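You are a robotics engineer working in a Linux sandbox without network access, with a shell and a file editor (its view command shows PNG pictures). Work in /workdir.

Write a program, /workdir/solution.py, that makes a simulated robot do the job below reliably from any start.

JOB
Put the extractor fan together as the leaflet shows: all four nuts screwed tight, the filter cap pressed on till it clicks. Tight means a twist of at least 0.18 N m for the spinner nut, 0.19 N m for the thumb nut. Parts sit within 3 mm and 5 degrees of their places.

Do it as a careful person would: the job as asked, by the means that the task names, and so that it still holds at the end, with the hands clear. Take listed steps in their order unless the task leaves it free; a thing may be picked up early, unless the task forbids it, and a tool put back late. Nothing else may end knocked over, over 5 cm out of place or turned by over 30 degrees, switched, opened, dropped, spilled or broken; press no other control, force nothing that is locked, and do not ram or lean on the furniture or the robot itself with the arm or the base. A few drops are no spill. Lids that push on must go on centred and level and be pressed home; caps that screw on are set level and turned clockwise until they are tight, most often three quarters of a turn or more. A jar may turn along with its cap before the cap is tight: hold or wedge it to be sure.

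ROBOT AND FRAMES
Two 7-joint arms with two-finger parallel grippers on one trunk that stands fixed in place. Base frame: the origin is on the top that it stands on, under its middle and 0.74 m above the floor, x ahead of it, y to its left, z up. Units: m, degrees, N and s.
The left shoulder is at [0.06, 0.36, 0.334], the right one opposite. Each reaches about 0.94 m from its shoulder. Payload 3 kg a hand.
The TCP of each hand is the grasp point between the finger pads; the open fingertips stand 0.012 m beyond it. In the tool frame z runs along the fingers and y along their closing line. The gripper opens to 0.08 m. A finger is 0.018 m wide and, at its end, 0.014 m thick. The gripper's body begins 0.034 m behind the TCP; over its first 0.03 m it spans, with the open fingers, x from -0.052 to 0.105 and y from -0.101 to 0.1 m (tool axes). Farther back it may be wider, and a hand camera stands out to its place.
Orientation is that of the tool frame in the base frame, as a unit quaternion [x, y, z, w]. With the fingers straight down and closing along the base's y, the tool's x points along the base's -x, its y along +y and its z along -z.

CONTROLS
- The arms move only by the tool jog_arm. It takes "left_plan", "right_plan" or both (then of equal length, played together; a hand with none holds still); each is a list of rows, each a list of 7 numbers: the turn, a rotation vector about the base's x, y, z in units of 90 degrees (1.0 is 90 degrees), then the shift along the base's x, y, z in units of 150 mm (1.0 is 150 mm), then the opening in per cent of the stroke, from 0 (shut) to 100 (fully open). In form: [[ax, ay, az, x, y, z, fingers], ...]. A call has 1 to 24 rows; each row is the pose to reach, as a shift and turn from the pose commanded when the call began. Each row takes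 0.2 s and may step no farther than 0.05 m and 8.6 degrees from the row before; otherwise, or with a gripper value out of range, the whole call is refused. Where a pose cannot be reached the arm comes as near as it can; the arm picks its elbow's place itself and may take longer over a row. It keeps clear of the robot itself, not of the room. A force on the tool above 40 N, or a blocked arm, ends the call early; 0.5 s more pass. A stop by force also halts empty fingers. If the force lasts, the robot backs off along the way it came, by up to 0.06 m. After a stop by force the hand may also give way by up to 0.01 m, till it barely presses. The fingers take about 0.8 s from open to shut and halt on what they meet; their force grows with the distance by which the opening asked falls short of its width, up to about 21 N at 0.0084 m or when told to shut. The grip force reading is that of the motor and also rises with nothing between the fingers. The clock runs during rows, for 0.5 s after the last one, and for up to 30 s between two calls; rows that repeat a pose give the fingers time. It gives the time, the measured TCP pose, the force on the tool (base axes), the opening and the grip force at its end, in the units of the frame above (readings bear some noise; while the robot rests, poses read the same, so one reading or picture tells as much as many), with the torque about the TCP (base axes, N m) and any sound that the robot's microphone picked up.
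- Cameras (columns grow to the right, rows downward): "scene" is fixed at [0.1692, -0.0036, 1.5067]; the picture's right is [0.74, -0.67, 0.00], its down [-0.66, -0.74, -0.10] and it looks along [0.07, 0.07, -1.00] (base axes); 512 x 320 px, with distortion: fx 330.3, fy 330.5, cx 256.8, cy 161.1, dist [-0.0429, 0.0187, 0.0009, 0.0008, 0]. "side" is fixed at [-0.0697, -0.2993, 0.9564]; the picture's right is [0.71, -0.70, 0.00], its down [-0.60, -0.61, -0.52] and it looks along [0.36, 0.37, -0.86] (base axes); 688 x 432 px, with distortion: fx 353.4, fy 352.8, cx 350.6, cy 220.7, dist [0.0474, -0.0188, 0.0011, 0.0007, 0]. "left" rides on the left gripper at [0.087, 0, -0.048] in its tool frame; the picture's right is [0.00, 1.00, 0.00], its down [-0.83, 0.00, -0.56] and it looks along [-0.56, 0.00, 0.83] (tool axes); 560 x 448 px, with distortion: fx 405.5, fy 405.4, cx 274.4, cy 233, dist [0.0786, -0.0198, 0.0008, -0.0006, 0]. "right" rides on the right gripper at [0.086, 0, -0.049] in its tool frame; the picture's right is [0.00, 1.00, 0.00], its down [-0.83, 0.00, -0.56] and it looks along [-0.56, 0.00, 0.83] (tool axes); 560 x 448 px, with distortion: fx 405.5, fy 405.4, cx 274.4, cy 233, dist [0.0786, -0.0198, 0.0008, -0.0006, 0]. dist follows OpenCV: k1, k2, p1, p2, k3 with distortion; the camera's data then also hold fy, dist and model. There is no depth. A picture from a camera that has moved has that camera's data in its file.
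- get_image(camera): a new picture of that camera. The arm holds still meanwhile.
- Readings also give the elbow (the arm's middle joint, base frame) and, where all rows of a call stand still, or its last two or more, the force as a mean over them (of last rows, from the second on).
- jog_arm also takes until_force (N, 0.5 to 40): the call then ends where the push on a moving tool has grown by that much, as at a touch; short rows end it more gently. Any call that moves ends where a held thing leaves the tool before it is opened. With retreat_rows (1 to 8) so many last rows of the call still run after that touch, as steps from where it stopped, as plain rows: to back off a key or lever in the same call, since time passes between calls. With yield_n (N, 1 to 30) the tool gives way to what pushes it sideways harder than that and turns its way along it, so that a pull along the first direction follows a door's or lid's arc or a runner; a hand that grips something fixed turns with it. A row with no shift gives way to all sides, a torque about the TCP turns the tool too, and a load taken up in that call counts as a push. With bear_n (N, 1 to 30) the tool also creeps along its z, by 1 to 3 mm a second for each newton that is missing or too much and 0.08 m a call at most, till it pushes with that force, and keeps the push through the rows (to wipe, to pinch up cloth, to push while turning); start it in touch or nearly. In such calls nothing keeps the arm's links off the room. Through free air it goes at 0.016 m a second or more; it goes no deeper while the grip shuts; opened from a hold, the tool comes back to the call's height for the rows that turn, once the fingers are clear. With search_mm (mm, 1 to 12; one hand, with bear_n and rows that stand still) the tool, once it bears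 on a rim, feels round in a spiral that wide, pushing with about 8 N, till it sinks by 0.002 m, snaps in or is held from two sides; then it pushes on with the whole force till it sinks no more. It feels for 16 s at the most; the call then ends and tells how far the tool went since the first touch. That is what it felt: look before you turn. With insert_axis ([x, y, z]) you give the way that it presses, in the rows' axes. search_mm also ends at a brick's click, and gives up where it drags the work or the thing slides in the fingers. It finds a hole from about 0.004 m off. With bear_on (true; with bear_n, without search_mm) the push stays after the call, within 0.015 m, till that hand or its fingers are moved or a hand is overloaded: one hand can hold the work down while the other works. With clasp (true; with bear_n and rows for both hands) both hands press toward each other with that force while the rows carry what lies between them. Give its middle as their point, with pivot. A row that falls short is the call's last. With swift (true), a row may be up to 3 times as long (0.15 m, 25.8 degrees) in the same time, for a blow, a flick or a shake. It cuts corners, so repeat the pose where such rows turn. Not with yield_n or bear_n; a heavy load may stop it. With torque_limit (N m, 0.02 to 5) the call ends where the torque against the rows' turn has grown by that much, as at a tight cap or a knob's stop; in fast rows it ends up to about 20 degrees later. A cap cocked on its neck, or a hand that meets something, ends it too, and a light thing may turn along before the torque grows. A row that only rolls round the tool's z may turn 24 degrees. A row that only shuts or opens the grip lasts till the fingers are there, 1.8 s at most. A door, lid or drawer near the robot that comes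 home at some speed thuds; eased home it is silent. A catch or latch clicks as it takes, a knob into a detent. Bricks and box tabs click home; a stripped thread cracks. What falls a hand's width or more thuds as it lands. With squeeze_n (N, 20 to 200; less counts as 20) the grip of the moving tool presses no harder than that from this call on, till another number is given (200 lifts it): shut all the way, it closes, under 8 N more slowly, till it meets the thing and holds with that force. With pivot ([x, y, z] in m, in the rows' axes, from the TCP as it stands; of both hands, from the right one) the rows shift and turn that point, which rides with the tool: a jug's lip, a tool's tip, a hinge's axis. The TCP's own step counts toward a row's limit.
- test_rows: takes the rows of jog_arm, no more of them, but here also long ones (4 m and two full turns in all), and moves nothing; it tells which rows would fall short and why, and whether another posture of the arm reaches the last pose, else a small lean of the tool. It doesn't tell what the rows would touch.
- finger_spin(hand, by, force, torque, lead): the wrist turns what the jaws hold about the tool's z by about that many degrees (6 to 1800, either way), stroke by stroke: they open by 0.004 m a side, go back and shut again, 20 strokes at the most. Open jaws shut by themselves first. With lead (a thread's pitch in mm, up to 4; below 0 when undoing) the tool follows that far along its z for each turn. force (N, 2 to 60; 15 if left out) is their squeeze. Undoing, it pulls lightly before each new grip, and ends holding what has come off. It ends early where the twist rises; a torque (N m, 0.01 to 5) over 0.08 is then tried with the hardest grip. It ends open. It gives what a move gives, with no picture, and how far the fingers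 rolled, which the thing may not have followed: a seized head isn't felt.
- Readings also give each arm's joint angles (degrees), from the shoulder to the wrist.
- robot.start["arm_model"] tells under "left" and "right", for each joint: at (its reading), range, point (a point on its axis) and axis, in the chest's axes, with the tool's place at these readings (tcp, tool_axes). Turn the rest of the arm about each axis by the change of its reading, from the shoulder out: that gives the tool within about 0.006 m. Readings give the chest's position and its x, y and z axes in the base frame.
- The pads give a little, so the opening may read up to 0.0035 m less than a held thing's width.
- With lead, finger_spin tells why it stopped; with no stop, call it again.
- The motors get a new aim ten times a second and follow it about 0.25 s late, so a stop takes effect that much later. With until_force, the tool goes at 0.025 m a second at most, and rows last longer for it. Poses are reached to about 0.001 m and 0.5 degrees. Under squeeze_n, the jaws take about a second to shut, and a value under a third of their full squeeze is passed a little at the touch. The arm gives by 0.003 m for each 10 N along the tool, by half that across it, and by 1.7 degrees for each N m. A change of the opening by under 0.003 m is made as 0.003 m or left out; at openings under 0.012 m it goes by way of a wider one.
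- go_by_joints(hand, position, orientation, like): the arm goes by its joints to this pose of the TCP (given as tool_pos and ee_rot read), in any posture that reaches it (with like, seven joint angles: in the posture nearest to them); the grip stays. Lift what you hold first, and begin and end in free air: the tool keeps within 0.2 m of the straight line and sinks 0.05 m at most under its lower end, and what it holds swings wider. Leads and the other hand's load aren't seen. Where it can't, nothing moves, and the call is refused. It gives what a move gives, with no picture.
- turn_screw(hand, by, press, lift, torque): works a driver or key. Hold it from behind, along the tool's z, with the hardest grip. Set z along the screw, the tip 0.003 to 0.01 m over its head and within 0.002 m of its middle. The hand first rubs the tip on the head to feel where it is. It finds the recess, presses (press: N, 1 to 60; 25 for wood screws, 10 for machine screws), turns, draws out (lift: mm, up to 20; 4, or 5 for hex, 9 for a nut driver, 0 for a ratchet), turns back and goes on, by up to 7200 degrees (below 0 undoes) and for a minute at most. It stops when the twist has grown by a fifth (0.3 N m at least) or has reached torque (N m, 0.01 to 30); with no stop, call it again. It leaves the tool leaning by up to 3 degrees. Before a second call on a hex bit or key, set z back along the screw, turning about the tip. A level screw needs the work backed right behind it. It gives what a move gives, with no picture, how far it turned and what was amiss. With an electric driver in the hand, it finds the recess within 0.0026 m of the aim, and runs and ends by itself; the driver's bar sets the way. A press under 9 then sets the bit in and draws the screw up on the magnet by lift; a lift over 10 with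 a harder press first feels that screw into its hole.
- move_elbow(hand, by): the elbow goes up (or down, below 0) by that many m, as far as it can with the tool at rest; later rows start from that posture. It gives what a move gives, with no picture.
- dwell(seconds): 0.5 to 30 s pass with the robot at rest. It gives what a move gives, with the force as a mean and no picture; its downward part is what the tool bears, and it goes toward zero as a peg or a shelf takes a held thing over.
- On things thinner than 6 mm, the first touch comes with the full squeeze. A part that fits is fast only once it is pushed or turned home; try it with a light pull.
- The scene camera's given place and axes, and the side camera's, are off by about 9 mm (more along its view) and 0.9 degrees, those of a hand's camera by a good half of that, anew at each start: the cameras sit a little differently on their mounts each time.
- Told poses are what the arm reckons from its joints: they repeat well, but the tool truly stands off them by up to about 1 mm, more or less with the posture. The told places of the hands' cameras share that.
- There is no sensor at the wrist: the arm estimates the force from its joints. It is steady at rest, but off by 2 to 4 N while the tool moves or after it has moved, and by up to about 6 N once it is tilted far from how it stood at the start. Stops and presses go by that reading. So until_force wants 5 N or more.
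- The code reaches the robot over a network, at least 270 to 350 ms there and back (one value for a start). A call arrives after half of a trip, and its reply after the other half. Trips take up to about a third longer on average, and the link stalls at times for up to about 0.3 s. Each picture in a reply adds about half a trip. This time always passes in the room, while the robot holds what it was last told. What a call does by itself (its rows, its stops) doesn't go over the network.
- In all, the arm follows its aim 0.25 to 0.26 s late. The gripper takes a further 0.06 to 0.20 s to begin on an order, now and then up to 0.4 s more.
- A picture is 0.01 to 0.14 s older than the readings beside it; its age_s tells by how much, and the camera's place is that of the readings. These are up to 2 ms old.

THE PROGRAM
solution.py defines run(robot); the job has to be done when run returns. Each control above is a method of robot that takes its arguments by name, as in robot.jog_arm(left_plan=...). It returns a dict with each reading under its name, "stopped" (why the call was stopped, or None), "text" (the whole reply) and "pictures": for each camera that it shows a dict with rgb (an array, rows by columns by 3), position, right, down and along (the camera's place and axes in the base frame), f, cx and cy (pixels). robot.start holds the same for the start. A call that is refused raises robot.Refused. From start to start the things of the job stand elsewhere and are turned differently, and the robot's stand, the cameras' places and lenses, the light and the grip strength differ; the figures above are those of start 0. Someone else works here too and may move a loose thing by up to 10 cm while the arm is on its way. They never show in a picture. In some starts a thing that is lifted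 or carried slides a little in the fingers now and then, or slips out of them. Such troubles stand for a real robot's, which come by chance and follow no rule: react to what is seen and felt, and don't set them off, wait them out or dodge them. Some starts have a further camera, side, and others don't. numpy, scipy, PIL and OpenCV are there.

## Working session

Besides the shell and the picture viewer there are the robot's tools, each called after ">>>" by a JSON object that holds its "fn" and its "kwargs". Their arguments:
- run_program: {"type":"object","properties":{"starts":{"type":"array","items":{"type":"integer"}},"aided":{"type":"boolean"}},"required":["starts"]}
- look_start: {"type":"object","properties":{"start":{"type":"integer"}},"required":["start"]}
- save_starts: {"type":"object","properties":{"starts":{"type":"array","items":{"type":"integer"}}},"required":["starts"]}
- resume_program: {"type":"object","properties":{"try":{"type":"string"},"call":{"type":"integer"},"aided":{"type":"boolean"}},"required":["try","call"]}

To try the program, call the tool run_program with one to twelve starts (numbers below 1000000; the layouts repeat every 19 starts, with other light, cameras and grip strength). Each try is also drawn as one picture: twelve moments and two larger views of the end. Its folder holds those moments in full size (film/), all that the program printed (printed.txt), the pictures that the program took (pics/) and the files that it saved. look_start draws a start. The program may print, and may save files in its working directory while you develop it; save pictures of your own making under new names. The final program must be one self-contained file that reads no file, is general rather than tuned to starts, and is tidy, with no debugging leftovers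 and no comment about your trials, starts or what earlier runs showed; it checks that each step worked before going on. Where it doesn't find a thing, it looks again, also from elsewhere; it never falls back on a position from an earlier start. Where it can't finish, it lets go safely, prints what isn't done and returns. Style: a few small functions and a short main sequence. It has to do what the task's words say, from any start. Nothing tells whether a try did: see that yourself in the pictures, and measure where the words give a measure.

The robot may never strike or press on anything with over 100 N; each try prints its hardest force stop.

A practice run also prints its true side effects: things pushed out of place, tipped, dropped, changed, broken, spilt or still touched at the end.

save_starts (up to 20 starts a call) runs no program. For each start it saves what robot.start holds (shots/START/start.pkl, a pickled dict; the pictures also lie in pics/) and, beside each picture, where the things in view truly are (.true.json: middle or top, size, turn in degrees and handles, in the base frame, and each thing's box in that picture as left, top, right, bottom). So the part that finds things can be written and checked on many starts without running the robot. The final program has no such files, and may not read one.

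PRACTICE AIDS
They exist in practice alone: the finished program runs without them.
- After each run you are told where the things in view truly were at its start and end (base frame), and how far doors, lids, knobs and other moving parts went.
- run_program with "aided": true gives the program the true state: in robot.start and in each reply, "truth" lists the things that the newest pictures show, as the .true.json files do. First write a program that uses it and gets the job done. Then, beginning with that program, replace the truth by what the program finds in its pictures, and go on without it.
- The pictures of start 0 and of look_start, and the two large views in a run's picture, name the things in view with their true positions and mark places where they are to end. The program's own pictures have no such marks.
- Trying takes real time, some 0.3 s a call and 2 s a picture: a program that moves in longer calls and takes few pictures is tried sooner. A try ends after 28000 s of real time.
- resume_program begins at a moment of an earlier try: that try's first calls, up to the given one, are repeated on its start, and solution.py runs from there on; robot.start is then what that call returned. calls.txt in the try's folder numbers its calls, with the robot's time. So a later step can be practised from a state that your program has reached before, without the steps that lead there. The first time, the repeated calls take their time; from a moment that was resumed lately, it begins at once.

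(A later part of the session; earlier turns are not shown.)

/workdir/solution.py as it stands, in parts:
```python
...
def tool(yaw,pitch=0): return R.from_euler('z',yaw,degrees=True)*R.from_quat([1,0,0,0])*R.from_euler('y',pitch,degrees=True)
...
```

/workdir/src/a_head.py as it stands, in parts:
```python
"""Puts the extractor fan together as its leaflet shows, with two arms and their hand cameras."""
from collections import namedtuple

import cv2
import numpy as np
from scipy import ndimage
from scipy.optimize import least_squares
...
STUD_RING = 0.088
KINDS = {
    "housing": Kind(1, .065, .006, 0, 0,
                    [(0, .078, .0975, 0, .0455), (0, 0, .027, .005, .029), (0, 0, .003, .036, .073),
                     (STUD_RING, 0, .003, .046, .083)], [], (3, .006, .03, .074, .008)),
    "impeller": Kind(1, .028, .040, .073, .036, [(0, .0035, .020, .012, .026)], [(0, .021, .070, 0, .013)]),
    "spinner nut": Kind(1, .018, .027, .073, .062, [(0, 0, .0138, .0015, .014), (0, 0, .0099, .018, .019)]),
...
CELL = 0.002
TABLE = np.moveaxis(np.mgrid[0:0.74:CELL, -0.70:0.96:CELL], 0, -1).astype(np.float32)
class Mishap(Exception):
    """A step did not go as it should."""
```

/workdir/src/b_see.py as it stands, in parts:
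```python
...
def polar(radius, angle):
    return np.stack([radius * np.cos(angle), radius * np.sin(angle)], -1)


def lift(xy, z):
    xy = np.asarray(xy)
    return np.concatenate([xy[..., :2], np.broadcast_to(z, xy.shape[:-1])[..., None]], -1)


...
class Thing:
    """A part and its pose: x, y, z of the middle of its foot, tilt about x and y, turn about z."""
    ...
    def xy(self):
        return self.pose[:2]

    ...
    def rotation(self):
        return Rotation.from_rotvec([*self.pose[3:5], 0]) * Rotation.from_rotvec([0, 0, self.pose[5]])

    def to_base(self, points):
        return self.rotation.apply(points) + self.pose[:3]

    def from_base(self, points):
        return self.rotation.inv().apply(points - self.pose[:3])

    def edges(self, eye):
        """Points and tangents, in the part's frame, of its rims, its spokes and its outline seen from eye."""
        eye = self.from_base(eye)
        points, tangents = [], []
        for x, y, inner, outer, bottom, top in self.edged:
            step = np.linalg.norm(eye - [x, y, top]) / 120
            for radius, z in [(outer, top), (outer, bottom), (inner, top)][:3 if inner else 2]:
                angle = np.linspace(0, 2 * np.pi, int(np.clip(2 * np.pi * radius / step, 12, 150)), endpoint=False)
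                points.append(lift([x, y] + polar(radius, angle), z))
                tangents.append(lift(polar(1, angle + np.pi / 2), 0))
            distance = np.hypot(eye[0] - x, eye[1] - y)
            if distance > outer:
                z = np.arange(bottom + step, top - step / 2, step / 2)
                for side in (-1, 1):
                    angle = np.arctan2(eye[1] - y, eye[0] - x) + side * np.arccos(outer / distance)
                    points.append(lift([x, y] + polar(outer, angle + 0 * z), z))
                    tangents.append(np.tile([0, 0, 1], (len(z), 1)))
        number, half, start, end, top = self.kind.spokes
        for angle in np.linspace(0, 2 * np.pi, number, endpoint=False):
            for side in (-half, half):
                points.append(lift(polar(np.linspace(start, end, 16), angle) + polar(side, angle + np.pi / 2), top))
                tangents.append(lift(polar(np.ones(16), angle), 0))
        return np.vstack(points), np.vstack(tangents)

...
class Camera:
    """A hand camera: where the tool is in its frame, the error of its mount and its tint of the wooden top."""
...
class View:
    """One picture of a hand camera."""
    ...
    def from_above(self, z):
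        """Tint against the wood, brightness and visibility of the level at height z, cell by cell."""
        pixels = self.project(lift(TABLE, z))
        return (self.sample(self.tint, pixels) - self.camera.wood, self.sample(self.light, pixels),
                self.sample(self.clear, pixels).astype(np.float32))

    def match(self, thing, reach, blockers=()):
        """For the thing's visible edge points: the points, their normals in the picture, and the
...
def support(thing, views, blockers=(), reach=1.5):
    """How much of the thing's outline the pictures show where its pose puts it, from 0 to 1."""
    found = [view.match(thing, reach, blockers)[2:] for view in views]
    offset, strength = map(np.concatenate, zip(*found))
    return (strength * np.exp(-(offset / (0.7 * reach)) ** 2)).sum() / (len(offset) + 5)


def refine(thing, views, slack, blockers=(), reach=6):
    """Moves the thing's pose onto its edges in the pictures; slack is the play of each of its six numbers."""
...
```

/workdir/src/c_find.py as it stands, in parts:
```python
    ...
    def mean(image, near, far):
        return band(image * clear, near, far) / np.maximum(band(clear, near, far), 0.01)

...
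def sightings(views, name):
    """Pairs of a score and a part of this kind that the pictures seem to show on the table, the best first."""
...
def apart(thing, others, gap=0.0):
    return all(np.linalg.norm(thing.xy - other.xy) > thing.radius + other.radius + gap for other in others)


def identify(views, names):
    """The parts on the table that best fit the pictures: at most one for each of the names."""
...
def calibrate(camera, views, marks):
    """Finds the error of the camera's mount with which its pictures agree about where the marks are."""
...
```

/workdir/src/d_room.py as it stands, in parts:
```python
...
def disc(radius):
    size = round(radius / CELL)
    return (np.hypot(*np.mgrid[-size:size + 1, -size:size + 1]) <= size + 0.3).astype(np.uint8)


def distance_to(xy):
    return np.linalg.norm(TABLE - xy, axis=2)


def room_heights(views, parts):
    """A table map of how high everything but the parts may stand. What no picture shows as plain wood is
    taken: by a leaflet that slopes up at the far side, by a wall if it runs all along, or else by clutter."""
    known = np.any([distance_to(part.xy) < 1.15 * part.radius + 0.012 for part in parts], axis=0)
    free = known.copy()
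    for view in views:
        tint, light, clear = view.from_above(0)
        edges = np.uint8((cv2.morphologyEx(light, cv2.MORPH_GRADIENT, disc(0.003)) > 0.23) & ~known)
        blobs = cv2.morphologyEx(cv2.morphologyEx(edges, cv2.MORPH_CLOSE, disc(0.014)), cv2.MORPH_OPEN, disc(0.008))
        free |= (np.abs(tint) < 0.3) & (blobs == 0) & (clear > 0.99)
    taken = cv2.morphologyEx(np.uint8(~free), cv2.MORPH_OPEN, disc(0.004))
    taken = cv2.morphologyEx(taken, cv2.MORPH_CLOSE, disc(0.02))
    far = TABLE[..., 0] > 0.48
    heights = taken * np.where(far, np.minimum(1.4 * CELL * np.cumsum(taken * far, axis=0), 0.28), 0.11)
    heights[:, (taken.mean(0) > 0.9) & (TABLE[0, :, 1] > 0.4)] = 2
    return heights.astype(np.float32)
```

```bash
cd /workdir && python3 - <<'E'
s=open('/workdir/src/b_see.py').read()
s=s.replace('''    def edges(self, eye):''','''    def seat_for(self, name, place):
        """A part of that name as it belongs on this housing; `place` numbers the studs."""
        kind = KINDS[name]
        spot = polar(STUD_RING if kind.count == 3 else 0, np.radians(120 * place))
        return Thing(name, [*self.to_base([*spot, kind.seat]), 0, 0, self.pose[5]])

    def take_in(self, part):
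        """Makes the room that the part takes up a piece of this thing."""
        dx, dy, dz = self.from_base(part.pose[:3])
        self.bulk += [(x + dx, y + dy, inner, outer, bottom + dz, top + dz)
                      for x, y, inner, outer, bottom, top in part.edged + part.bulk]

    def edges(self, eye):''')
open('/workdir/src/b_see.py','w').write(s)
s=open('/workdir/src/d_room.py').read()
s=s[:s.index('def room_heights')]+'''class Room:
    """How high all but the fan's parts may stand. What no picture shows as plain wood is taken: by a
    leaflet that slopes up at the far side, by a wall if it runs all along the top, or else by clutter."""

    def __init__(self, views, parts):
        known = np.any([distance_to(part.xy) < 1.15 * part.radius + 0.012 for part in parts], axis=0)
        free = known.copy()
        for view in views:
            tint, light, clear = view.from_above(0)
            edges = np.uint8((cv2.morphologyEx(light, cv2.MORPH_GRADIENT, disc(0.003)) > 0.23) & ~known)
            blobs = cv2.morphologyEx(cv2.morphologyEx(edges, cv2.MORPH_CLOSE, disc(0.014)), cv2.MORPH_OPEN, disc(0.008))
            free |= (np.abs(tint) < 0.3) & (blobs == 0) & (clear > 0.99)
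        taken = cv2.morphologyEx(np.uint8(~free), cv2.MORPH_OPEN, disc(0.004))
        taken = cv2.morphologyEx(taken, cv2.MORPH_CLOSE, disc(0.02))
        far, y = TABLE[..., 0] > 0.48, TABLE[0, :, 1]
        self.fixed = taken * np.where(far, np.minimum(1.4 * CELL * np.cumsum(taken * far, axis=0), 0.28), 0.11)
        self.wall = y[(taken.mean(0) > 0.9) & (y > 0.4)].min(initial=y[-1])

    def heights(self, things, margin, target=None):
        """A table map of the room's and the things' heights, grown sideways by margin.
        Of the target, which the fingers are to go round, only what stands off its axis counts."""
        heights = np.zeros(TABLE.shape[:2], np.float32)
        tubes = [(thing.to_base([x, y, top]), outer) for thing in things
                 for x, y, _, outer, _, top in thing.edged + thing.bulk if thing is not target or x or y]
        for middle, outer in sorted(tubes, key=lambda tube: tube[0][2]):
            cv2.circle(heights, cells_of(middle)[::-1], round(outer / CELL), middle[2], -1)
        return cv2.dilate(np.maximum(heights, self.fixed, dtype=np.float32), disc(margin))

    def space(self, things):
        """A table map of the distance to the nearest thing of any kind."""
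        return ndimage.distance_transform_edt(self.heights(things, 0) == 0) * CELL
'''
s=s.replace('''class Room:''','''def cells_of(points):
    cells = np.rint((points[..., :2] - TABLE[0, 0]) / CELL).astype(int)
    return tuple(np.moveaxis(np.clip(cells, 0, np.subtract(TABLE.shape[:2], 1)), -1, 0))


def headroom(points, heights):
    return points[..., 2] - heights[cells_of(points)]


class Room:''')
open('/workdir/src/d_room.py','w').write(s)
E
cat > src/e_arm.py <<'E'


# ---------------------------------------------------------------- the arms

def attitude(pose):
    """The tool's rotation: fingers down, the camera toward the pose's heading and raised by its pitch."""
    return Rotation.from_euler("ZXY", [pose[3], 180, pose[4]], degrees=True)


def raised(pose, by):
    return pose + [0, 0, by, 0, 0]


def opening_for(thing):
    return min(thing.kind.width + 0.018, 0.08)


def hand_points(opening):
    """Points on the outside of the fingers, the gripper's body, the camera and the wrist, in the tool's frame."""
    across = np.linspace(-.102, .102, 18)
    return np.array([(x, side * (opening / 2 + y), z) for side in (-1, 1) for x in (-.009, .009)
                     for y, z in ((.004, .012), (.014, .012), (.028, -.015))]
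                    + [(x, y, -.034) for x in np.linspace(-.035, .035, 7) for y in across]
                    + [(x, y, -.06) for x in (-.052, .052) for y in across]
                    + [(x, y, -.034) for x in np.linspace(.047, .107, 6) for y in np.linspace(-.03, .03, 6)]
                    + [(*polar(.06, angle), z) for angle in np.arange(12) * np.pi / 6 for z in (-.12, -.2, -.3)])


class Arm:
    """One arm with its gripper and camera. A pose is x, y, z, heading and pitch."""

    def __init__(self, robot, side):
        self.robot, self.side = robot, side
        sign = 1 if side == "left" else -1
        self.base = np.array([0.06, 0.36 * sign])
        self.mid_roll = -47 * sign
        self.read(robot.start)
        self.camera = Camera(robot.start["pictures"][side], self.pose[:3], self.rotation)
        self.asked = self.opening
        self.held = None

    def read(self, reply):
        self.reply = reply
        self.opening = reply[self.side + "_opening"]
        self.rotation = Rotation.from_quat(reply[self.side + "_ee_rot"])
        x, y, z = self.rotation.apply([1, 0, 0])
        self.pose = np.r_[reply[self.side + "_tool_pos"], np.degrees([np.arctan2(y, x), np.arcsin(z)])]

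    def at(self, radius, azimuth, z, roll, pitch):
        """The pose at this distance and bearing from the arm's base. At roll 0 the camera looks outward."""
        return np.r_[self.base + polar(radius, np.radians(azimuth)), z, azimuth + 180 + roll, pitch]

    def bearings(self, pose):
        """The numbers with which `at` gives this pose."""
        x, y = pose[:2] - self.base
        azimuth = np.degrees(np.arctan2(y, x))
        roll = (pose[3] - azimuth - self.mid_roll) % 360 - 180 + self.mid_roll
        return np.array([np.hypot(x, y), azimuth, pose[2], roll, pose[4]])

    def path(self, stops, step=0.04, turn=8):
        """Poses at most one step apart that sweep round the base from the present pose to each stop in turn."""
        poses, start = [], self.bearings(self.pose)
        for end in map(self.bearings, stops):
            out, azimuth, up, roll, pitch = end - start
            length = np.linalg.norm([out, np.radians(azimuth) * max(start[0], end[0]), up])
            count = int(max(length / step, np.hypot(azimuth + roll, pitch) / turn)) + 1
            poses += poses[-1:] + [self.at(*point) for point in np.linspace(start, end, count + 1)[1:]]
            start = end
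        return poses

    def rows(self, poses):
        return [np.r_[(attitude(pose) * self.rotation.inv()).as_rotvec() / (np.pi / 2),
                      (pose[:3] - self.pose[:3]) / 0.15] for pose in poses]

    def plan_of(self, rows):
        return {self.side + "_plan": [[*map(float, row), min(float(self.asked) / 0.0008, 100)] for row in rows]}

    def jog(self, rows, **options):
        self.read(self.robot.jog_arm(**self.plan_of(rows), **options))

    def reaches(self, stops):
        rows = self.rows(self.path(stops, step=0.15, turn=30))
        return "every row is in reach" in self.robot.test_rows(**self.plan_of(rows[-24:]))["text"]

    def go(self, *stops, step=0.04):
        """Moves through free air."""
        poses = self.path(stops, step)
        for chunk in (poses[first:first + 24] for first in range(0, len(poses), 24)):
            self.jog(self.rows(chunk))
            if self.reply["stopped"] or np.linalg.norm(self.pose[:3] - chunk[-1][:3]) > 0.008:
                raise Mishap(f"the {self.side} arm did not get through: {self.reply['stopped']}")

    def settle(self, pose):
        for _ in range(3):
            self.go(pose)
            if np.linalg.norm(self.pose[:2] - pose[:2]) < 0.0003:
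                return

    def touch(self, pose):
        """Moves slowly toward the pose till something is in the way; tells how far above it the hand stopped."""
        self.jog(self.rows(self.path([pose], step=0.005)), until_force=8)
        return self.pose[2] - pose[2]

    def stay(self, **options):
        self.jog(np.zeros((2, 6)), **options)

    def grip(self, opening):
        self.asked = opening
        self.jog(np.zeros((1, 6)))

    def roll(self, degrees, rise=0.0):
        """Turns the hand about its upright axis."""
        count = int(abs(degrees) / 23.5) + 1
        self.jog(np.linspace(0, [0, 0, degrees / 90, 0, 0, rise / 0.15], count + 1)[1:])

    def look(self):
        return View(self.camera, self.robot.get_image(camera=self.side)["pictures"][self.side], self.opening)

    def hold(self, thing):
        """Notes how the thing lies in the hand."""
        self.held = thing
        self.offset = self.rotation.inv().apply(thing.pose[:3] - self.pose[:3])
        self.twist = np.degrees(thing.pose[5]) - self.pose[3]

    def carried(self, pose):
        """The held thing as it stands with the hand in this pose."""
        foot = pose[:3] + attitude(pose).apply(self.offset)
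        return Thing(self.held.name, [*foot, 0, 0, np.radians(pose[3] + self.twist)])

    def aim(self, thing, pose):
        """The pose, turned about like the given one, in which the held thing stands where this one does."""
        pose = pose.copy()
        if thing.keyed and thing.pose[2] > 0:
            pose[3] += (np.degrees(thing.pose[5]) - self.twist - pose[3] + 60) % 120 - 60
        pose[:3] = thing.pose[:3] - attitude(pose).apply(self.offset)
        return pose

    def outline(self, pose):
        """Points on the outside of the hand and of what it holds."""
        points = pose[:3] + attitude(pose).apply(hand_points(max(self.asked, self.opening)))
        if self.held:
            rings = polar(np.linspace(0, self.held.radius, 9)[:, None], np.arange(48) * np.pi / 24).reshape(-1, 2)
            points = np.vstack([points, self.carried(pose).to_base(lift(rings, 0))])
        return points
E
cat > src/f_job.py <<'E'


# ---------------------------------------------------------------- the job

# Where each arm looks at the table from, as (distance, bearing, height, roll, pitch); it waits at the last.
LOOKOUTS = {"left": [(.48, 15, .42, 0, 25), (.50, -22, .42, 0, 25), (.38, -35, .45, 0, 34), (.34, 22, .48, 0, 34)],
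            "right": [(.42, 55, .45, 0, 34), (.52, 42, .42, 0, 25), (.48, 15, .42, 0, 25), (.36, -5, .48, 0, 34)]}
ON_TABLE = [.003, .003, 0, 0, 0, .03]
THREAD, LEAD, TORQUE = 0.006, 0.001, 0.22


class Job:
    """What is known of the table, and the moves that are made on it."""

    def __init__(self, robot):
        self.robot = robot
        self.arms = [Arm(robot, side) for side in LOOKOUTS]
        self.wanted = [name for name, kind in KINDS.items() for _ in range(kind.count)]
        self.fan, self.loose, self.room = None, [], None

    def things(self):
        """All parts that stand on the table."""
        return [thing for thing in [self.fan, *self.loose] if all(thing is not arm.held for arm in self.arms)]

    def reach(self, arm, near, far):
        return np.abs(distance_to(arm.base) - (near + far) / 2) < (far - near) / 2

    # ---- looking

    def look_round(self):
        """Pictures of the whole table from both hands."""
        views = []
        for arm in self.arms:
            self.park(arm)
        for arm in self.arms:
            arm.asked = 0.08
            for lookout in LOOKOUTS[arm.side]:
                arm.go(arm.at(*lookout))
                views.append(arm.look())
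            arm.camera.wood = np.median([np.percentile(view.tint[:320], 35) for view in views[-4:]])
        return views

    def calibrate_cameras(self):
        """Turns each hand round over some small parts to learn how its camera sits; gives the views of the table."""
        views = self.look_round()
        marks = identify(views, [name for name in self.wanted if "nut" in name or name in ("impeller", "sleeve")])
        in_sight = sum(np.exp(-((distance_to(mark.xy) - 0.06) / 0.04) ** 2) for mark in marks)
        shared = np.all([self.reach(arm, 0.34, 0.60) for arm in self.arms], axis=0) & (TABLE[..., 0] < 0.43)
        spot = TABLE.reshape(-1, 2)[np.argmax(in_sight * shared + shared)]
        for arm in self.arms:
            radius, azimuth, *_ = arm.bearings(np.r_[spot, 0, 0, 0])
            own = [view for view in views if view.camera is arm.camera]
            arm.go(*(arm.at(radius, azimuth, z, arm.mid_roll - 135, 0) for z in (0.25, 0.135)))
            own.append(arm.look())
            for _ in range(5):
                arm.roll(54)
                own.append(arm.look())
            self.park(arm)
            calibrate(arm.camera, own, marks)
        return views

    def survey(self):
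        """Finds the fan, the parts that are still to go on it and all that is in the way."""
        views = self.look_round() if self.room else self.calibrate_cameras()
        found = identify(views, self.wanted)
        housings = [thing for thing in found if thing.name == "housing"]
        if not housings:
            raise Mishap("the housing is not in sight")
        self.fan = self.fan or housings[0]
        self.fan.move_to(housings[0])
        self.loose = [thing for thing in found if thing.name != "housing"]
        self.room = Room(views, found)

    def locate(self, thing, views, blockers=()):
        """Measures where the thing stands, even if it has been moved; tells whether it is in sight."""
        others = [other for other in self.things() if other is not thing]
        if refine(thing, views, ON_TABLE, blockers) < 0.45:
            for _, guess in sightings(views[-1:], thing.name):
                moved = thing.copy()
                moved.move_to(guess)
                if apart(moved, others, -0.02) and \
                        refine(moved, views, ON_TABLE, blockers) > support(thing, views, blockers) + 0.05:
                    thing.pose = moved.pose
        return support(thing, views[-1:], blockers) > 0.25

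    # ---- moving

    def park(self, arm):
        waiting = arm.at(*LOOKOUTS[arm.side][-1])
        if np.linalg.norm(arm.pose[:3] - waiting[:3]) > 0.02:
            above = raised(arm.pose, max(0.30 - arm.pose[2], 0))
            inward = arm.at(*arm.bearings(above) - [0, 20 * (self.room and above[1] > self.room.wall - 0.2 or 0), 0, 0, 0])
            arm.go(above, inward, waiting)

    def make_way(self, arm):
        for other in self.arms:
            if other is not arm:
                self.park(other)

    def travel(self, arm, goal):
        """Moves the hand up, across and down to the goal, over all that is in the way and clear of the wall."""
        self.make_way(arm)
        heights = self.room.heights(self.things(), 0.008)
        for swing in (0, 20, 40):
            stops = [arm.at(*arm.bearings(pose) - [0, by, 0, 0, 0])
                     for pose, by in ((arm.pose, 0), (arm.pose, swing), (goal, swing), (goal, 0))]
            poses = arm.path(stops, step=0.01, turn=4)
            points = np.array([arm.outline(raised(pose, -pose[2])) for pose in poses])
            if points[..., 1].max() < self.room.wall - 0.005:
                level = 0.025 - headroom(points, heights).min()
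                stops = [raised(stop, max(level - stop[2], 0)) for stop in stops]
                return arm.go(*(stops if swing else stops[::3]), goal, step=0.025 if arm.held else 0.04)
        raise Mishap("the wall is in the way")

    def plan(self, thing, arms, pitches=(0, 15, 25, 35), headings=range(0, 360, 10)):
        """The best arm and pose in which a hand stands at the thing's grip, clear of all else."""
        maps = [self.room.heights(self.things(), margin, thing) for margin in (0.006, 0.016, 0.03)]
        hand, options = hand_points(opening_for(thing)), []
        for arm, pitch, heading in product(arms, pitches, headings):
            pose = np.r_[thing.xy, thing.pose[2] + thing.kind.grip + 0.003 * (pitch > 5), heading, pitch]
            radius, _, _, roll, _ = arm.bearings(pose)
            wrist = radius + 0.207 * np.sin(np.radians(pitch)) * np.cos(np.radians(roll))
            points = pose[:3] + attitude(pose).apply(hand)
            near = [np.mean(headroom(points, heights) < 0.0015) for heights in maps]
            if (near[0] == 0 and points[:, 1].max() < self.room.wall - 0.015 and 0.29 < wrist < 0.79
                    and abs(roll - arm.mid_roll) < 130 and (pitch < 5 or abs(roll) < 55)):
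                strain = pitch / 15 + abs(roll - arm.mid_roll) / 300 + 8 * max(abs(wrist - 0.53) - 0.17, 0)
                options.append((10 * sum(near) + strain + 0.2 * (arm.pose[2] > 0.4), arm, pose))
        options.sort(key=lambda option: option[0])
        for _, arm, pose in options[:4] + options[4::5]:
            self.make_way(arm)
            if arm.reaches([raised(pose, 0.1), pose]):
                return arm, pose
        raise Mishap(f"no hand gets at the {thing.name}")

    # ---- handling parts

    def approach(self, thing):
        """Brings an open hand just over the thing and measures its place; follows it if it has been moved."""
        for _ in range(4):
            arm, pose = self.plan(thing, self.arms)
            arm.asked, views = opening_for(thing), []
            self.travel(arm, raised(pose, 0.10))
            for lower in (0.04, 0.02):
                views.append(arm.look())
                if not self.locate(thing, views, [other for other in self.things() if other is not thing]):
                    raise Mishap(f"the {thing.name} is not where it was")
                if np.linalg.norm(thing.xy - pose[:2]) > 0.008:
                    break
                pose[:2] = thing.xy
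                arm.go(raised(pose, lower))
            else:
                return arm, pose
        raise Mishap(f"the {thing.name} does not keep its place")

    def take(self, thing):
        """Grips the thing and lifts it a little; gives the arm that holds it."""
        arm, pose = self.approach(thing)
        if arm.touch(pose) > 0.004:
            raise Mishap(f"the fingers met something above the {thing.name}")
        arm.settle(pose)
        thing.pose[:2] += self.centring(arm, thing)
        arm.hold(thing)
        arm.grip(0)
        if not -0.005 < arm.opening - thing.kind.width < 0.003:
            arm.held = None
            raise Mishap(f"the fingers did not close on the {thing.name}")
        arm.go(raised(pose, 0.025), step=0.01)
        return arm

    @staticmethod
    def centring(arm, thing):
        """How far the closing fingers push the thing."""
        closing = arm.rotation.apply([0, 1, 0])[:2]
        return closing * (closing @ (arm.pose[:2] - thing.xy))

    def let_go(self, arm):
        thing, arm.held = arm.held, None
        arm.grip(opening_for(thing))
        arm.go(raised(arm.pose, 0.07))

    def put_down(self, arm, spots):
        """Stands the held thing on the first of these spots that the hand gets at."""
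        for spot in spots:
            there = Thing(arm.held.name, spot)
            with suppress(Mishap):
                _, pose = self.plan(there, [arm], pitches=[round(arm.pose[4] / 5) * 5])
                break
        else:
            raise Mishap(f"there is no room to put the {arm.held.name} down")
        pose = arm.aim(there, pose)
        self.travel(arm, raised(pose, 0.02))
        arm.touch(raised(pose, -0.001))
        arm.held.pose[[0, 1, 5]] = arm.carried(arm.pose).pose[[0, 1, 5]]
        self.let_go(arm)

    def free_spots(self, arm):
        """Places for the held thing where an upright hand can take it again, away from the fan, the best first."""
        thing = arm.held
        space = self.room.space(self.things()) - thing.radius
        good = ((space > 0.015) & (distance_to(self.bench) > self.fan.radius + max(thing.radius + 0.025, 0.07))
                & self.reach(arm, 0.22, 0.72) & np.any([self.reach(one, 0.33, 0.72) for one in self.arms], axis=0))
        cost = distance_to(arm.pose[:2]) - 5 * np.minimum(space, 0.06)
        return TABLE[good][np.argsort(cost[good])][::100][:12]

    def shift(self, thing):
        arm = self.take(thing)
        self.put_down(arm, self.free_spots(arm))

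    def in_the_way(self, part):
        """A table map of where the fan would stand too near to this part."""
        return distance_to(part.xy) < self.fan.radius + max(part.radius + 0.015, 0.06)

    def set_up(self):
        """Clears a place that both hands reach all round, and stands the housing there."""
        good = np.all([self.reach(arm, 0.41, 0.66) for arm in self.arms], axis=0)
        good &= (self.room.space([]) > 0.13) & (self.room.heights([], 0.2) < 0.115)
        if not good.any():
            raise Mishap("there is no room to work in")
        crowd = sum(cv2.dilate(np.uint8(self.in_the_way(part)), disc(0.004)) for part in self.loose)
        cost = crowd - ndimage.distance_transform_edt(good) / 100
        self.bench = TABLE[good][np.argmin(cost[good])].astype(float)
        for part in self.loose:
            if self.in_the_way(part)[cells_of(self.bench)]:
                self.shift(part)
        if np.linalg.norm(self.fan.xy - self.bench) > 0.01:
            self.put_down(self.take(self.fan), [self.bench])

    def over_seat(self, arm, name, place):
        """Brings the hand over the part's seat and measures the fan from there; gives the seat and the hand's pose."""
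        for _ in range(3):
            seat = self.fan.seat_for(name, place)
            keyed = seat.keyed and arm.held
            headings = np.degrees(seat.pose[5]) - arm.twist + [0, 120, 240] if keyed else range(0, 360, 10)
            _, pose = self.plan(seat, [arm], [0], headings)
            pose, views = raised(pose, seat.kind.pin - seat.kind.seat), []
            self.travel(arm, raised(pose, 0.08))
            for height in (0.08, 0.035):
                arm.go(raised(pose, height))
                views.append(arm.look())
                if not self.locate(self.fan, views, [arm.carried(arm.pose)] if arm.held else []):
                    raise Mishap("the fan is not where it was")
                seat = self.fan.seat_for(name, place)
                if np.linalg.norm(seat.xy - pose[:2]) > 0.008:
                    break
            else:
                return seat, pose
        raise Mishap("the fan does not keep its place")

    def slip_on(self, arm, seat, pose):
        """Lowers the held part over its pin till it rests."""
        depth = seat.kind.pin - seat.kind.seat - THREAD * ("nut" in seat.name)
        pose = raised(arm.aim(seat, pose), THREAD * ("nut" in seat.name))
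        arm.settle(raised(pose, depth + 0.004))
        for _ in range(3):
            if arm.touch(raised(np.r_[arm.pose[:2], pose[2:]], -0.001)) < 0.004:
                return
            arm.stay(bear_n=7, search_mm=4)
        raise Mishap(f"the {seat.name} does not go on")

    def screw(self, arm, seat):
        """Runs the nut down in long strokes and tightens it by the torque."""
        radius, azimuth, *_ = arm.bearings(np.r_[seat.xy, 0, 0, 0])
        arm.settle(arm.at(radius, azimuth, seat.pose[2] + THREAD + seat.kind.grip - 0.001, arm.mid_roll + 138, 0))
        for stroke in range(7):
            arm.grip(0)
            arm.roll(-276, -LEAD * 276 / 360)
            arm.grip(seat.kind.width + 0.011)
            arm.roll(276 if stroke < 6 else 190)
        for _ in range(4):
            arm.read(self.robot.finger_spin(hand=arm.side, by=360, lead=1000 * LEAD, torque=TORQUE))
            if "rose to the torque" in (arm.reply["stopped"] or ""):
                return
        raise Mishap(f"the {seat.name} does not get tight")

    def fit(self, name, place):
        """Puts one part in its place on the fan and makes it fast."""
        parts = [part for part in self.loose if part.name == name]
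        if not parts:
            raise Mishap(f"no {name} is in sight")
        part = min(parts, key=lambda one: np.linalg.norm(one.xy - self.fan.xy))
        if self.plan(part, self.arms)[1][4] > 0:
            self.shift(part)
        if part.radius > 0.03:
            self.over_seat(self.plan(part, self.arms)[0], name, place)
        arm = self.take(part)
        seat, pose = self.over_seat(arm, name, place)
        self.slip_on(arm, seat, pose)
        if name == "cap":
            arm.stay(bear_n=18)
        self.loose.remove(part)
        if "nut" in name:
            arm.held = None
            arm.grip(seat.kind.width + 0.011)
            self.screw(arm, seat)
            arm.held = part
        self.let_go(arm)
        view = arm.look()
        self.locate(self.fan, [view], [seat])
        seat = self.fan.seat_for(name, place)
        seen = seat.copy()
        shown = refine(seen, [view], [.002, .002, 0, 0, 0, .01], [self.fan])
        if shown < 0.25 or np.linalg.norm(seen.xy - seat.xy) > 0.002:
            raise Mishap(f"the {name} is not seen in its place")
        self.fan.take_in(seat)
        self.wanted.remove(name)


def run(robot):
    job = Job(robot)
    try:
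        job.survey()
        job.set_up()
        for name, kind in list(KINDS.items())[1:]:
            for place in range(kind.count):
                job.fit(name, place)
    finally:
        for arm in job.arms:
            job.park(arm)
E
python3 - <<'E'
s=open('/workdir/src/a_head.py').read()
s=s.replace("from collections import namedtuple\n","from collections import namedtuple\nfrom contextlib import suppress\nfrom copy import deepcopy\nfrom itertools import product\n")
open('/workdir/src/a_head.py','w').write(s)
s=open('/workdir/src/b_see.py').read()
s=s.replace('''    def seat_for(''','''    def copy(self):
        return deepcopy(self)

    def move_to(self, other):
        """Takes the other's place, and of its three like turns the one nearest to its own."""
        self.pose[:2] = other.xy
        self.pose[5] += (other.pose[5] - self.pose[5] + np.pi / 3) % (2 * np.pi / 3) - np.pi / 3

    def seat_for(''')
open('/workdir/src/b_see.py','w').write(s)
E
cat > dev/log.py <<'E'


# ======== development logging
import json as _json, time as _time, traceback as _tb, pickle as _pk
np.set_printoptions(precision=4, suppress=True, linewidth=200)
_N={'fan housing':'housing','impeller':'impeller','rubber sleeve':'sleeve','fan grille':'grille','grease filter':'filter','spinner nut':'spinner nut','thumb nut':'thumb nut','filter cap':'cap'}
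_S={'t':0,'truth':[],'n':0,'job':None}
_LOG=open('log.txt','w')
def _log(*a): print(f"{_S['n']:4d} {_S['t']:6.1f}",*a,file=_LOG,flush=True)
def _true(thing):
    c=[t for t in _S['truth'] if _N.get(t['name'])==thing.name]
    if not c: return ' (no truth)'
    t=min(c,key=lambda t:np.linalg.norm(np.array(t['centre'])-thing.pose[:3])); p=np.array(t['centre'],float); a=np.radians(t['yaw']+90)
    if thing.name=='grille': p[:2]-=polar(0.0095,a)
    return f" err {((thing.xy-p[:2])*1000).round(1)} dz {(p[2]-t['size'][2]/2-thing.pose[2])*1000:.1f} tilt {t['tilt']}"+(f" yaw {(np.degrees(thing.pose[5]-a)+60)%120-60:.1f}" if thing.keyed else '')
class _Spy:
    def __init__(s,r): s.r=r; s.start=r.start; s.Refused=r.Refused
    def __getattr__(s,k):
        def f(**kw):
            _S['n']+=1
            rep=getattr(s.r,k)(**kw); _S['t']=rep.get('t',_S['t'])
            if k=='get_image': _S['truth']=rep.get('truth',[])
            elif k=='test_rows':
                if 'every row is in reach' not in rep['text']: _log('   test:',rep['text'][:200].replace('\n',' '))
            else:
                side=kw.get('hand') or ('left' if 'left_plan' in kw else 'right')
                ex=[l.split('; the commanded')[0][:120] for l in rep['text'].split('\n') if not l.startswith(('left','right','chest','t:','stops so','hardest'))]
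                o={a:b for a,b in kw.items() if 'plan' not in a and a!='hand'}
                _log('  ' if ex or o else '  .',side[0],k[:4],o or '',np.array(rep[side+'_tool_pos']),'w',rep[side+'_opening'],'F',rep[side+'_ft_force'],'q',np.round(rep[side+'_joint angles']).astype(int),ex or '')
            return rep
        return f
def _wrap(cls,name,after):
    old=getattr(cls,name)
    def new(self,*a,**k):
        r=old(self,*a,**k); after(self,r,*a,**k); return r
    setattr(cls,name,new)
_views=[]
def _look(s,v):
    v.n=_S['n']; j=_S['job']
    _views.append(dict(n=v.n,side=s.side,opening=s.opening,pose=s.pose,error=s.camera.error,wood=s.camera.wood,tcp=s.camera.tcp,tool=s.camera.tool.as_quat(),truth=_S['truth'],held=s.held and (s.held.name,s.carried(s.pose).pose),fan=j.fan and (j.fan.pose.copy(),list(j.fan.bulk)),loose=[(t.name,t.pose.copy()) for t in j.loose]))
    _pk.dump(_views,open('views.pkl','wb'))
    if s.held: _log('HELD',s.held.name,_true(s.carried(s.pose)))
_wrap(Arm,'look',_look)
_wrap(Job,'__init__',lambda s,r,robot:_S.update(job=s))
_wrap(Job,'locate',lambda s,r,t,views,bl=():_log('LOC',t.name,t.pose[[0,1,5]],f'sup {support(t,views[-1:],bl):.2f} n {len(views[-1].match(t,1.5,bl)[0])}',_true(t)))
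_wrap(Job,'plan',lambda s,r,t,*a,**k:_log('PLAN',t.name,r[0].side,r[0].bearings(r[1]).round(3)))
_wrap(Job,'survey',lambda s,r:_log('SURVEY',[(t.name,t.xy.round(3).tolist()) for t in s.things()],'wall',s.room.wall,[a.camera.error for a in s.arms]))
_wrap(Job,'set_up',lambda s,r:_log('SETUP',s.bench))
_wrap(Job,'fit',lambda s,r,name,place:_log('DONE',name,place,_true(s.fan.seat_for(name,place))))
_wrap(Mishap,'__init__',lambda s,r,*a:_log('MISHAP',*a))
_run=run
def run(robot):
    t0=_time.time()
    try: _run(_Spy(robot))
    except Exception:
        _log(_tb.format_exc()); print(_tb.format_exc()[-300:])
    _log('END real',round(_time.time()-t0),'cpu',round(_time.process_time()))
E
cat > dev/build.sh <<'E'
#!/bin/bash
cd /workdir; cat src/*.py > solution.py; [ "$1" = final ] || cat dev/log.py >> solution.py; python3 -c "import ast;ast.parse(open('solution.py').read())"; wc -l solution.py
E
bash dev/build.sh; python3 -c "import pyflakes" 
```

```text
919 solution.pyTraceback (most recent call last):
  File "<string>", line 1, in <module>
    import pyflakes
ModuleNotFoundError: No module named 'pyflakes'
```

>>> {"fn": "run_program", "kwargs": {"starts": [38,40,41], "aided": true}}

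```text
start 38: the program ran to its end; ended at 446 s after 229 calls; force stops 0; side effects: none; picture: runs/017_start38/film.png
truly, at the start (base frame, m): fan housing middle [0.276, 0.308, 0.042], turned -93.0 degrees; impeller middle [0.172, 0.104, 0.013], turned -100.0 degrees; rubber sleeve middle [0.422, 0.13, 0.01], turned -8.0 degrees; rubber sleeve middle [0.463, 0.149, 0.01], turned -143.0 degrees; rubber sleeve middle [0.422, 0.716, 0.01], turned -76.0 degrees; fan grille middle [0.184, 0.523, 0.015], turned 4.0 degrees; grease filter middle [0.131, -0.15, 0.009], turned 94.0 degrees; spinner nut middle [0.467, 0.342, 0.01], turned -79.0 degrees; thumb nut middle [0.433, 0.25, 0.008], turned -68.0 degrees; thumb nut middle [0.391, -0.239, 0.008], turned 111.0 degrees; thumb nut middle [0.437, 0.0, 0.008], turned -39.0 degrees; filter cap middle [0.362, 0.525, 0.009], turned 105.0 degrees; leaflet middle [0.62, 0.237, 0.133], turned -88.0 degrees; leaflet middle [0.624, -0.445, 0.133], turned -90.0 degrees; pot brush middle [0.335, -0.355, 0.041], turned -180.0 degrees
truly, at the end (base frame, m): fan housing middle [0.365, -0.019, 0.042], turned -114.0 degrees; impeller middle [0.364, -0.02, 0.049], turned -131.0 degrees; rubber sleeve middle [0.356, 0.069, 0.056], turned 20.0 degrees; rubber sleeve middle [0.293, -0.071, 0.056], turned 106.0 degrees; rubber sleeve middle [0.422, 0.716, 0.01], turned -76.0 degrees; fan grille middle [0.184, 0.523, 0.015], turned 4.0 degrees; grease filter middle [0.131, -0.15, 0.009], turned 94.0 degrees; spinner nut middle [0.365, -0.019, 0.072], turned -137.0 degrees; thumb nut middle [0.433, 0.25, 0.008], turned -68.0 degrees; thumb nut middle [0.391, -0.239, 0.008], turned 111.0 degrees; thumb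 nut middle [0.531, -0.051, 0.008], turned -69.0 degrees; filter cap middle [0.362, 0.525, 0.009], turned 105.0 degrees; leaflet middle [0.624, -0.445, 0.133], turned -90.0 degrees
lan(part, self.arms)[1][4] > 0:
       ~~~~~~~~~^^^^^^^^^^^^^^^^^
  File "solution.py", line 897, in new
    r=old(self,*a,**k); after(self,r,*a,**k); return r
  File "solution.py", line 677, in plan
    raise Mishap(f"no hand gets at the {thing.name}")
<run_path>.Mishap: no hand gets at the sleeve

start 40: the program ran to its end; ended at 149 s after 54 calls; force stops 0; side effects: none; picture: runs/017_start40/film.png
truly, at the start (base frame, m): fan housing middle [0.27, 0.273, 0.042], turned -179.0 degrees; impeller middle [0.135, 0.026, 0.013], turned 179.0 degrees; rubber sleeve middle [0.497, 0.381, 0.01], turned -120.0 degrees; rubber sleeve middle [0.449, 0.368, 0.01], turned 90.0 degrees; fan grille middle [0.121, 0.539, 0.015], turned -60.0 degrees; grease filter middle [0.292, -0.198, 0.009], turned 145.0 degrees; spinner nut middle [0.429, 0.192, 0.01], turned 179.0 degrees; thumb nut middle [0.322, 0.133, 0.008], turned 111.0 degrees; thumb nut middle [0.538, -0.179, 0.008], turned -3.0 degrees; thumb nut middle [0.407, 0.142, 0.008], turned -174.0 degrees; filter cap middle [0.319, 0.432, 0.009], turned -7.0 degrees; leaflet middle [0.627, 0.24, 0.133], turned -89.0 degrees; leaflet middle [0.624, -0.445, 0.133], turned -90.0 degrees
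truly, at the end (base frame, m): fan housing middle [0.27, 0.273, 0.042], turned -179.0 degrees; impeller middle [0.135, 0.026, 0.013], turned 179.0 degrees; rubber sleeve middle [0.497, 0.381, 0.01], turned -120.0 degrees; rubber sleeve middle [0.449, 0.368, 0.01], turned 90.0 degrees; grease filter middle [0.292, -0.198, 0.009], turned 145.0 degrees; spinner nut middle [0.429, 0.192, 0.01], turned 179.0 degrees; thumb nut middle [0.322, 0.133, 0.008], turned 111.0 degrees; thumb nut middle [0.538, -0.179, 0.008], turned -3.0 degrees; thumb nut middle [0.407, 0.142, 0.008], turned -174.0 degrees; filter cap middle [0.319, 0.432, 0.009], turned -7.0 degrees; leaflet middle [0.624, -0.445, 0.133], turned -90.0 degrees
             ~~~~~~~~~^^^^^^^^^^
  File "solution.py", line 701, in take
    arm, pose = self.approach(thing)
                ~~~~~~~~~~~~~^^^^^^^
  File "solution.py", line 690, in approach
    raise Mishap(f"the {thing.name} is not where it was")
<run_path>.Mishap: the housing is not where it was

start 41: the program ran to its end; ended at 145 s after 60 calls; force stops 0; side effects: none; picture: runs/017_start41/film.png
truly, at the start (base frame, m): fan housing middle [0.267, 0.223, 0.042], turned -7.0 degrees; impeller middle [0.172, -0.131, 0.013], turned 67.0 degrees; rubber sleeve middle [0.446, 0.345, 0.01], turned 144.0 degrees; rubber sleeve middle [0.441, 0.149, 0.01], turned 81.0 degrees; rubber sleeve middle [0.426, 0.408, 0.01], turned 92.0 degrees; fan grille middle [0.271, 0.485, 0.015], turned 41.0 degrees; grease filter middle [0.491, -0.239, 0.009], turned 90.0 degrees; spinner nut middle [0.444, 0.206, 0.01], turned 126.0 degrees; thumb nut middle [0.15, 0.043, 0.008], turned 61.0 degrees; thumb nut middle [0.353, -0.169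, 0.008], turned -96.0 degrees; thumb nut middle [0.303, 0.029, 0.008], turned 180.0 degrees; filter cap middle [0.501, 0.469, 0.009], turned 89.0 degrees; leaflet middle [0.614, 0.069, 0.133], turned -94.0 degrees; leaflet middle [0.623, -0.545, 0.133], turned -90.0 degrees; pot brush middle [0.335, -0.455, 0.041], turned 180.0 degrees
truly, at the end (base frame, m): fan housing middle [0.267, 0.223, 0.042], turned -7.0 degrees; impeller middle [0.172, -0.131, 0.013], turned 67.0 degrees; rubber sleeve middle [0.446, 0.345, 0.01], turned 144.0 degrees; rubber sleeve middle [0.441, 0.149, 0.01], turned 81.0 degrees; rubber sleeve middle [0.426, 0.408, 0.01], turned 92.0 degrees; fan grille middle [0.271, 0.485, 0.015], turned 41.0 degrees; grease filter middle [0.491, -0.239, 0.009], turned 90.0 degrees; spinner nut middle [0.444, 0.206, 0.01], turned 126.0 degrees; thumb nut middle [0.15, 0.043, 0.008], turned 61.0 degrees; thumb nut middle [0.353, -0.169, 0.008], turned -96.0 degrees; thumb nut middle [0.314, -0.049, 0.008], turned -178.0 degrees; filter cap middle [0.501, 0.469, 0.009], turned 89.0 degrees
^^^^^^^^^^^^^^^^^^^
  File "solution.py", line 490, in go
    raise Mishap(f"the {self.side} arm did not get through: {self.reply['stopped']}")
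<run_path>.Mishap: the left arm did not get through: stopped in row 8 (left hand): the held thing left the tool; the commanded pose is now the measured one
```

```bash
cd /workdir && grep -v '   \. ' runs/017_start38/log.txt | cut -c1-210 | sed -e 's/ q \[[^]]*\]//' | grep -v "until_force" | head -90
```

```text
  46   99.3 SURVEY [('housing', [0.276, 0.308]), ('cap', [0.362, 0.524]), ('thumb nut', [0.389, -0.239]), ('thumb nut', [0.433, 0.249]), ('sleeve', [0.463, 0.149]), ('grille', [0.184, 0.513]), ('sleeve', [0.422
  47   99.3 PLAN thumb nut right [ 0.52  43.738  0.016 56.262  0.   ]
  49  133.6 LOC thumb nut [ 0.4359 -0.0011  0.    ] sup 0.64 n 118  err [-1.1 -1.1] dz 0.0 tilt 0
  51  135.4 LOC thumb nut [ 0.4357 -0.0013 -0.    ] sup 0.58 n 167  err [-1.3 -1.3] dz -0.0 tilt 0
  59  145.5 PLAN thumb nut right [ 0.562 33.238  0.016 36.762  0.   ]
  64  153.6 PLAN housing right [ 0.702 72.049  0.065 47.951  0.   ]
  66  158.3 LOC housing [0.2755 0.3069 2.0372] sup 0.60 n 992  err [-0.5 -1.1] dz 0.5 tilt 0 yaw -0.3
  68  160.2 LOC housing [0.2757 0.307  2.0403] sup 0.41 n 726  err [-0.3 -1. ] dz 0.5 tilt 0 yaw -0.1
  76  169.8 PLAN housing right [ 0.455 48.032  0.065 51.968  0.   ]
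  80  180.3 SETUP [ 0.364 -0.022]
  81  180.3 PLAN impeller right [ 0.48  76.455  0.028 43.545  0.   ]
  82  180.3 PLAN impeller right [ 0.48  76.455  0.028 43.545  0.   ]
  83  180.3 PLAN impeller right [ 0.454 47.994  0.064 42.006  0.   ]
  86  185.0 LOC housing [ 0.3626 -0.0235  1.6894] sup 0.62 n 939  err [-1.4 -1.5] dz 0.5 tilt 0 yaw -0.2
  88  187.0 LOC housing [ 0.3626 -0.0234  1.6887] sup 0.52 n 980  err [-1.4 -1.4] dz 0.5 tilt 0 yaw -0.2
  89  187.0 PLAN impeller right [ 0.48  76.455  0.028 43.545  0.   ]
  91  191.1 LOC impeller [0.1715 0.1047 0.    ] sup 0.62 n 175  err [-0.5  0.7] dz 0.0 tilt 0
  93  192.9 LOC impeller [0.1719 0.1045 0.0001] sup 0.51 n 253  err [-0.1  0.5] dz 0.0 tilt 0
 100  201.9 PLAN impeller right [ 0.453 48.043  0.064 41.957  0.   ]
 103  207.8 HELD impeller  err [ 0.8 -0.4] dz 0.5 tilt 0
 103  207.8 LOC housing [ 0.3624 -0.0235  1.6874] sup 0.72 n 246  err [-1.6 -1.5] dz 0.5 tilt 0 yaw -0.3
 105  209.7 HELD impeller  err [1.2 0.5] dz 0.3 tilt 1
 105  209.7 LOC housing [ 0.3625 -0.0234  1.6874] sup 0.65 n 270  err [-1.5 -1.4] dz 0.5 tilt 0 yaw -0.3
 111  218.0 LOC housing [ 0.3626 -0.0235  1.6885] sup 0.67 n 604  err [-1.4 -1.5] dz 0.5 tilt 0 yaw -0.3
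 111  218.0 DONE impeller 0  err [0.6 0.5] dz 0.0 tilt 0
 113  224.2 PLAN spinner nut left [ 0.407 -2.543  0.018 -7.457  0.   ]
 114  224.2 PLAN spinner nut left [ 0.407 -2.543  0.018 -7.457  0.   ]
 116  228.9 LOC spinner nut [ 0.4663  0.3414 -0.    ] sup 0.43 n 174  err [-0.7 -0.6] dz -0.0 tilt 0
 118  231.1 LOC spinner nut [ 0.4141  0.3336 -0.    ] sup 0.44 n 290  err [ 0.1 -0.4] dz -0.0 tilt 0
 119  231.1 PLAN spinner nut left [  0.355  -4.268   0.018 -45.732   0.   ]
 121  235.2 LOC spinner nut [ 0.414   0.3339 -0.    ] sup 0.42 n 175  err [ 0.  -0.1] dz -0.0 tilt 0
 123  237.3 LOC spinner nut [ 0.414   0.3338 -0.    ] sup 0.32 n 229  err [ 0.  -0.2] dz -0.0 tilt 0
 131  248.1 PLAN spinner nut left [  0.489 -51.722   0.08  -48.278   0.   ]
 134  255.3 HELD spinner nut  err [-0.6  0. ] dz -0.9 tilt 1
 134  255.3 LOC housing [ 0.3637 -0.0226  1.6902] sup 0.59 n 484  err [-0.3 -0.6] dz 0.5 tilt 0 yaw -0.2
 136  257.4 HELD spinner nut  err [-0.3 -0.3] dz -0.7 tilt 0
 136  257.4 LOC housing [ 0.3636 -0.0226  1.6916] sup 0.53 n 363  err [-0.4 -0.6] dz 0.5 tilt 0 yaw -0.1
 171  363.0    l fing {'by': 360, 'lead': 1.0, 'torque': 0.22} [ 0.365  -0.019   0.0807] w 0.0416 F [1.5, 1.7, 1.1] ['fingers rolled: 234.0', 'strokes: 4', 'stopped: the t
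 174  366.0 LOC housing [ 0.3647 -0.0189  1.6774] sup 0.58 n 585  err [-0.3  0.1] dz 0.5 tilt 0 yaw 0.1
 174  366.0 DONE spinner nut 0  err [-0.3  0.1] dz -0.0 tilt 0
 175  366.0 PLAN sleeve left [  0.429 -32.52    0.019 -87.48    0.   ]
 176  366.0 PLAN sleeve left [  0.429 -32.52    0.019 -87.48    0.   ]
 178  371.1 LOC sleeve [0.4224 0.1295 0.    ] sup 0.84 n 110  err [ 0.4 -0.5] dz 0.0 tilt 0
 180  373.0 LOC sleeve [0.4223 0.1293 0.    ] sup 0.85 n 158  err [ 0.3 -0.7] dz 0.0 tilt 0
 186  380.5 PLAN sleeve left [  0.415 -44.621   0.065 -45.379   0.   ]
 189  385.3 HELD sleeve  err [-0.7 -0.2] dz 0.1 tilt 0
 189  385.3 LOC housing [ 0.3648 -0.018   1.6736] sup 0.59 n 472  err [-0.2  1. ] dz 0.5 tilt 0 yaw -0.1
 191  387.2 HELD sleeve  err [-0.4 -0.3] dz -0.0 tilt 0
 191  387.2 LOC housing [ 0.365  -0.0181  1.6755] sup 0.58 n 471  err [-0.   0.9] dz 0.5 tilt 0 yaw 0.0
 198  396.5 LOC housing [ 0.3648 -0.0182  1.6757] sup 0.55 n 396  err [-0.2  0.8] dz 0.5 tilt 0 yaw 0.0
 198  396.5 DONE sleeve 0  err [-0.4  0.4] dz -0.0 tilt 0
 199  396.5 PLAN sleeve left [  0.455 -27.62    0.019  17.62    0.   ]
 200  396.5 PLAN sleeve left [  0.455 -27.62    0.019  17.62    0.   ]
 202  401.9 LOC sleeve [0.4626 0.1487 0.    ] sup 0.83 n 110  err [-0.4 -0.3] dz 0.0 tilt 0
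 204  403.8 LOC sleeve [ 0.4627  0.1487 -0.    ] sup 0.84 n 155  err [-0.3 -0.3] dz 0.0 tilt 0
 212  413.8 PLAN sleeve left [  0.489 -61.481   0.065 -58.519   0.   ]
 215  420.5 HELD sleeve  err [-0.2 -0.5] dz -0.0 tilt 0
 215  420.5 LOC housing [ 0.3647 -0.0195  1.6762] sup 0.67 n 243  err [-0.3 -0.5] dz 0.5 tilt 0 yaw 0.0
 217  422.4 HELD sleeve  err [0.1 0.1] dz 0.4 tilt 0
 217  422.4 LOC housing [ 0.3646 -0.0194  1.6762] sup 0.70 n 259  err [-0.4 -0.4] dz 0.5 tilt 0 yaw 0.0
 222  433.3    l jog_ {'bear_n': 7, 'search_mm': 4} [ 0.2932 -0.0707  0.0647] w 0.017 F [1.7, 1.1, 1.1] ['the left tool went since the first touch: [0.0, 0.0007, -0.0348]'
 226  437.1 LOC housing [ 0.3645 -0.0192  1.6784] sup 0.63 n 192  err [-0.5 -0.2] dz 0.5 tilt 0 yaw 0.2
 226  437.1 DONE sleeve 1  err [ 0.4 -0.2] dz -0.0 tilt 0
 227  437.1    test: left hand would fall short: row 7, 8, 9 (row 7: joint 7 at its end (1 is at the shoulder); short by 0.022 m and 55.0 degrees; another posture of the arm reaches the last pose)
 227  437.1 MISHAP no hand gets at the sleeve
 229  445.4 Traceback (most recent call last):
  File "solution.py", line 916, in run
    try: _run(_Spy(robot))
         ~~~~^^^^^^^^^^^^^
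  File "solution.py", line 859, in run
    job.fit(name, place)
    ~~~~~~~^^^^^^^^^^^^^
  File "solution.py", line 897, in new
    r=old(self,*a,**k); after(self,r,*a,**k); return r
  File "solution.py", line 825, in fit
    if self.plan(part, self.arms)[1][4] > 0:
       ~~~~~~~~~^^^^^^^^^^^^^^^^^
  File "solution.py", line 897, in new
    r=old(self,*a,**k); after(self,r,*a,**k); return r
  File "solution.py", line 677, in plan
    raise Mishap(f"no hand gets at the {thing.name}")
<run_path>.Mishap: no hand gets at the sleeve

 229  445.4 END real 645 cpu 53
```

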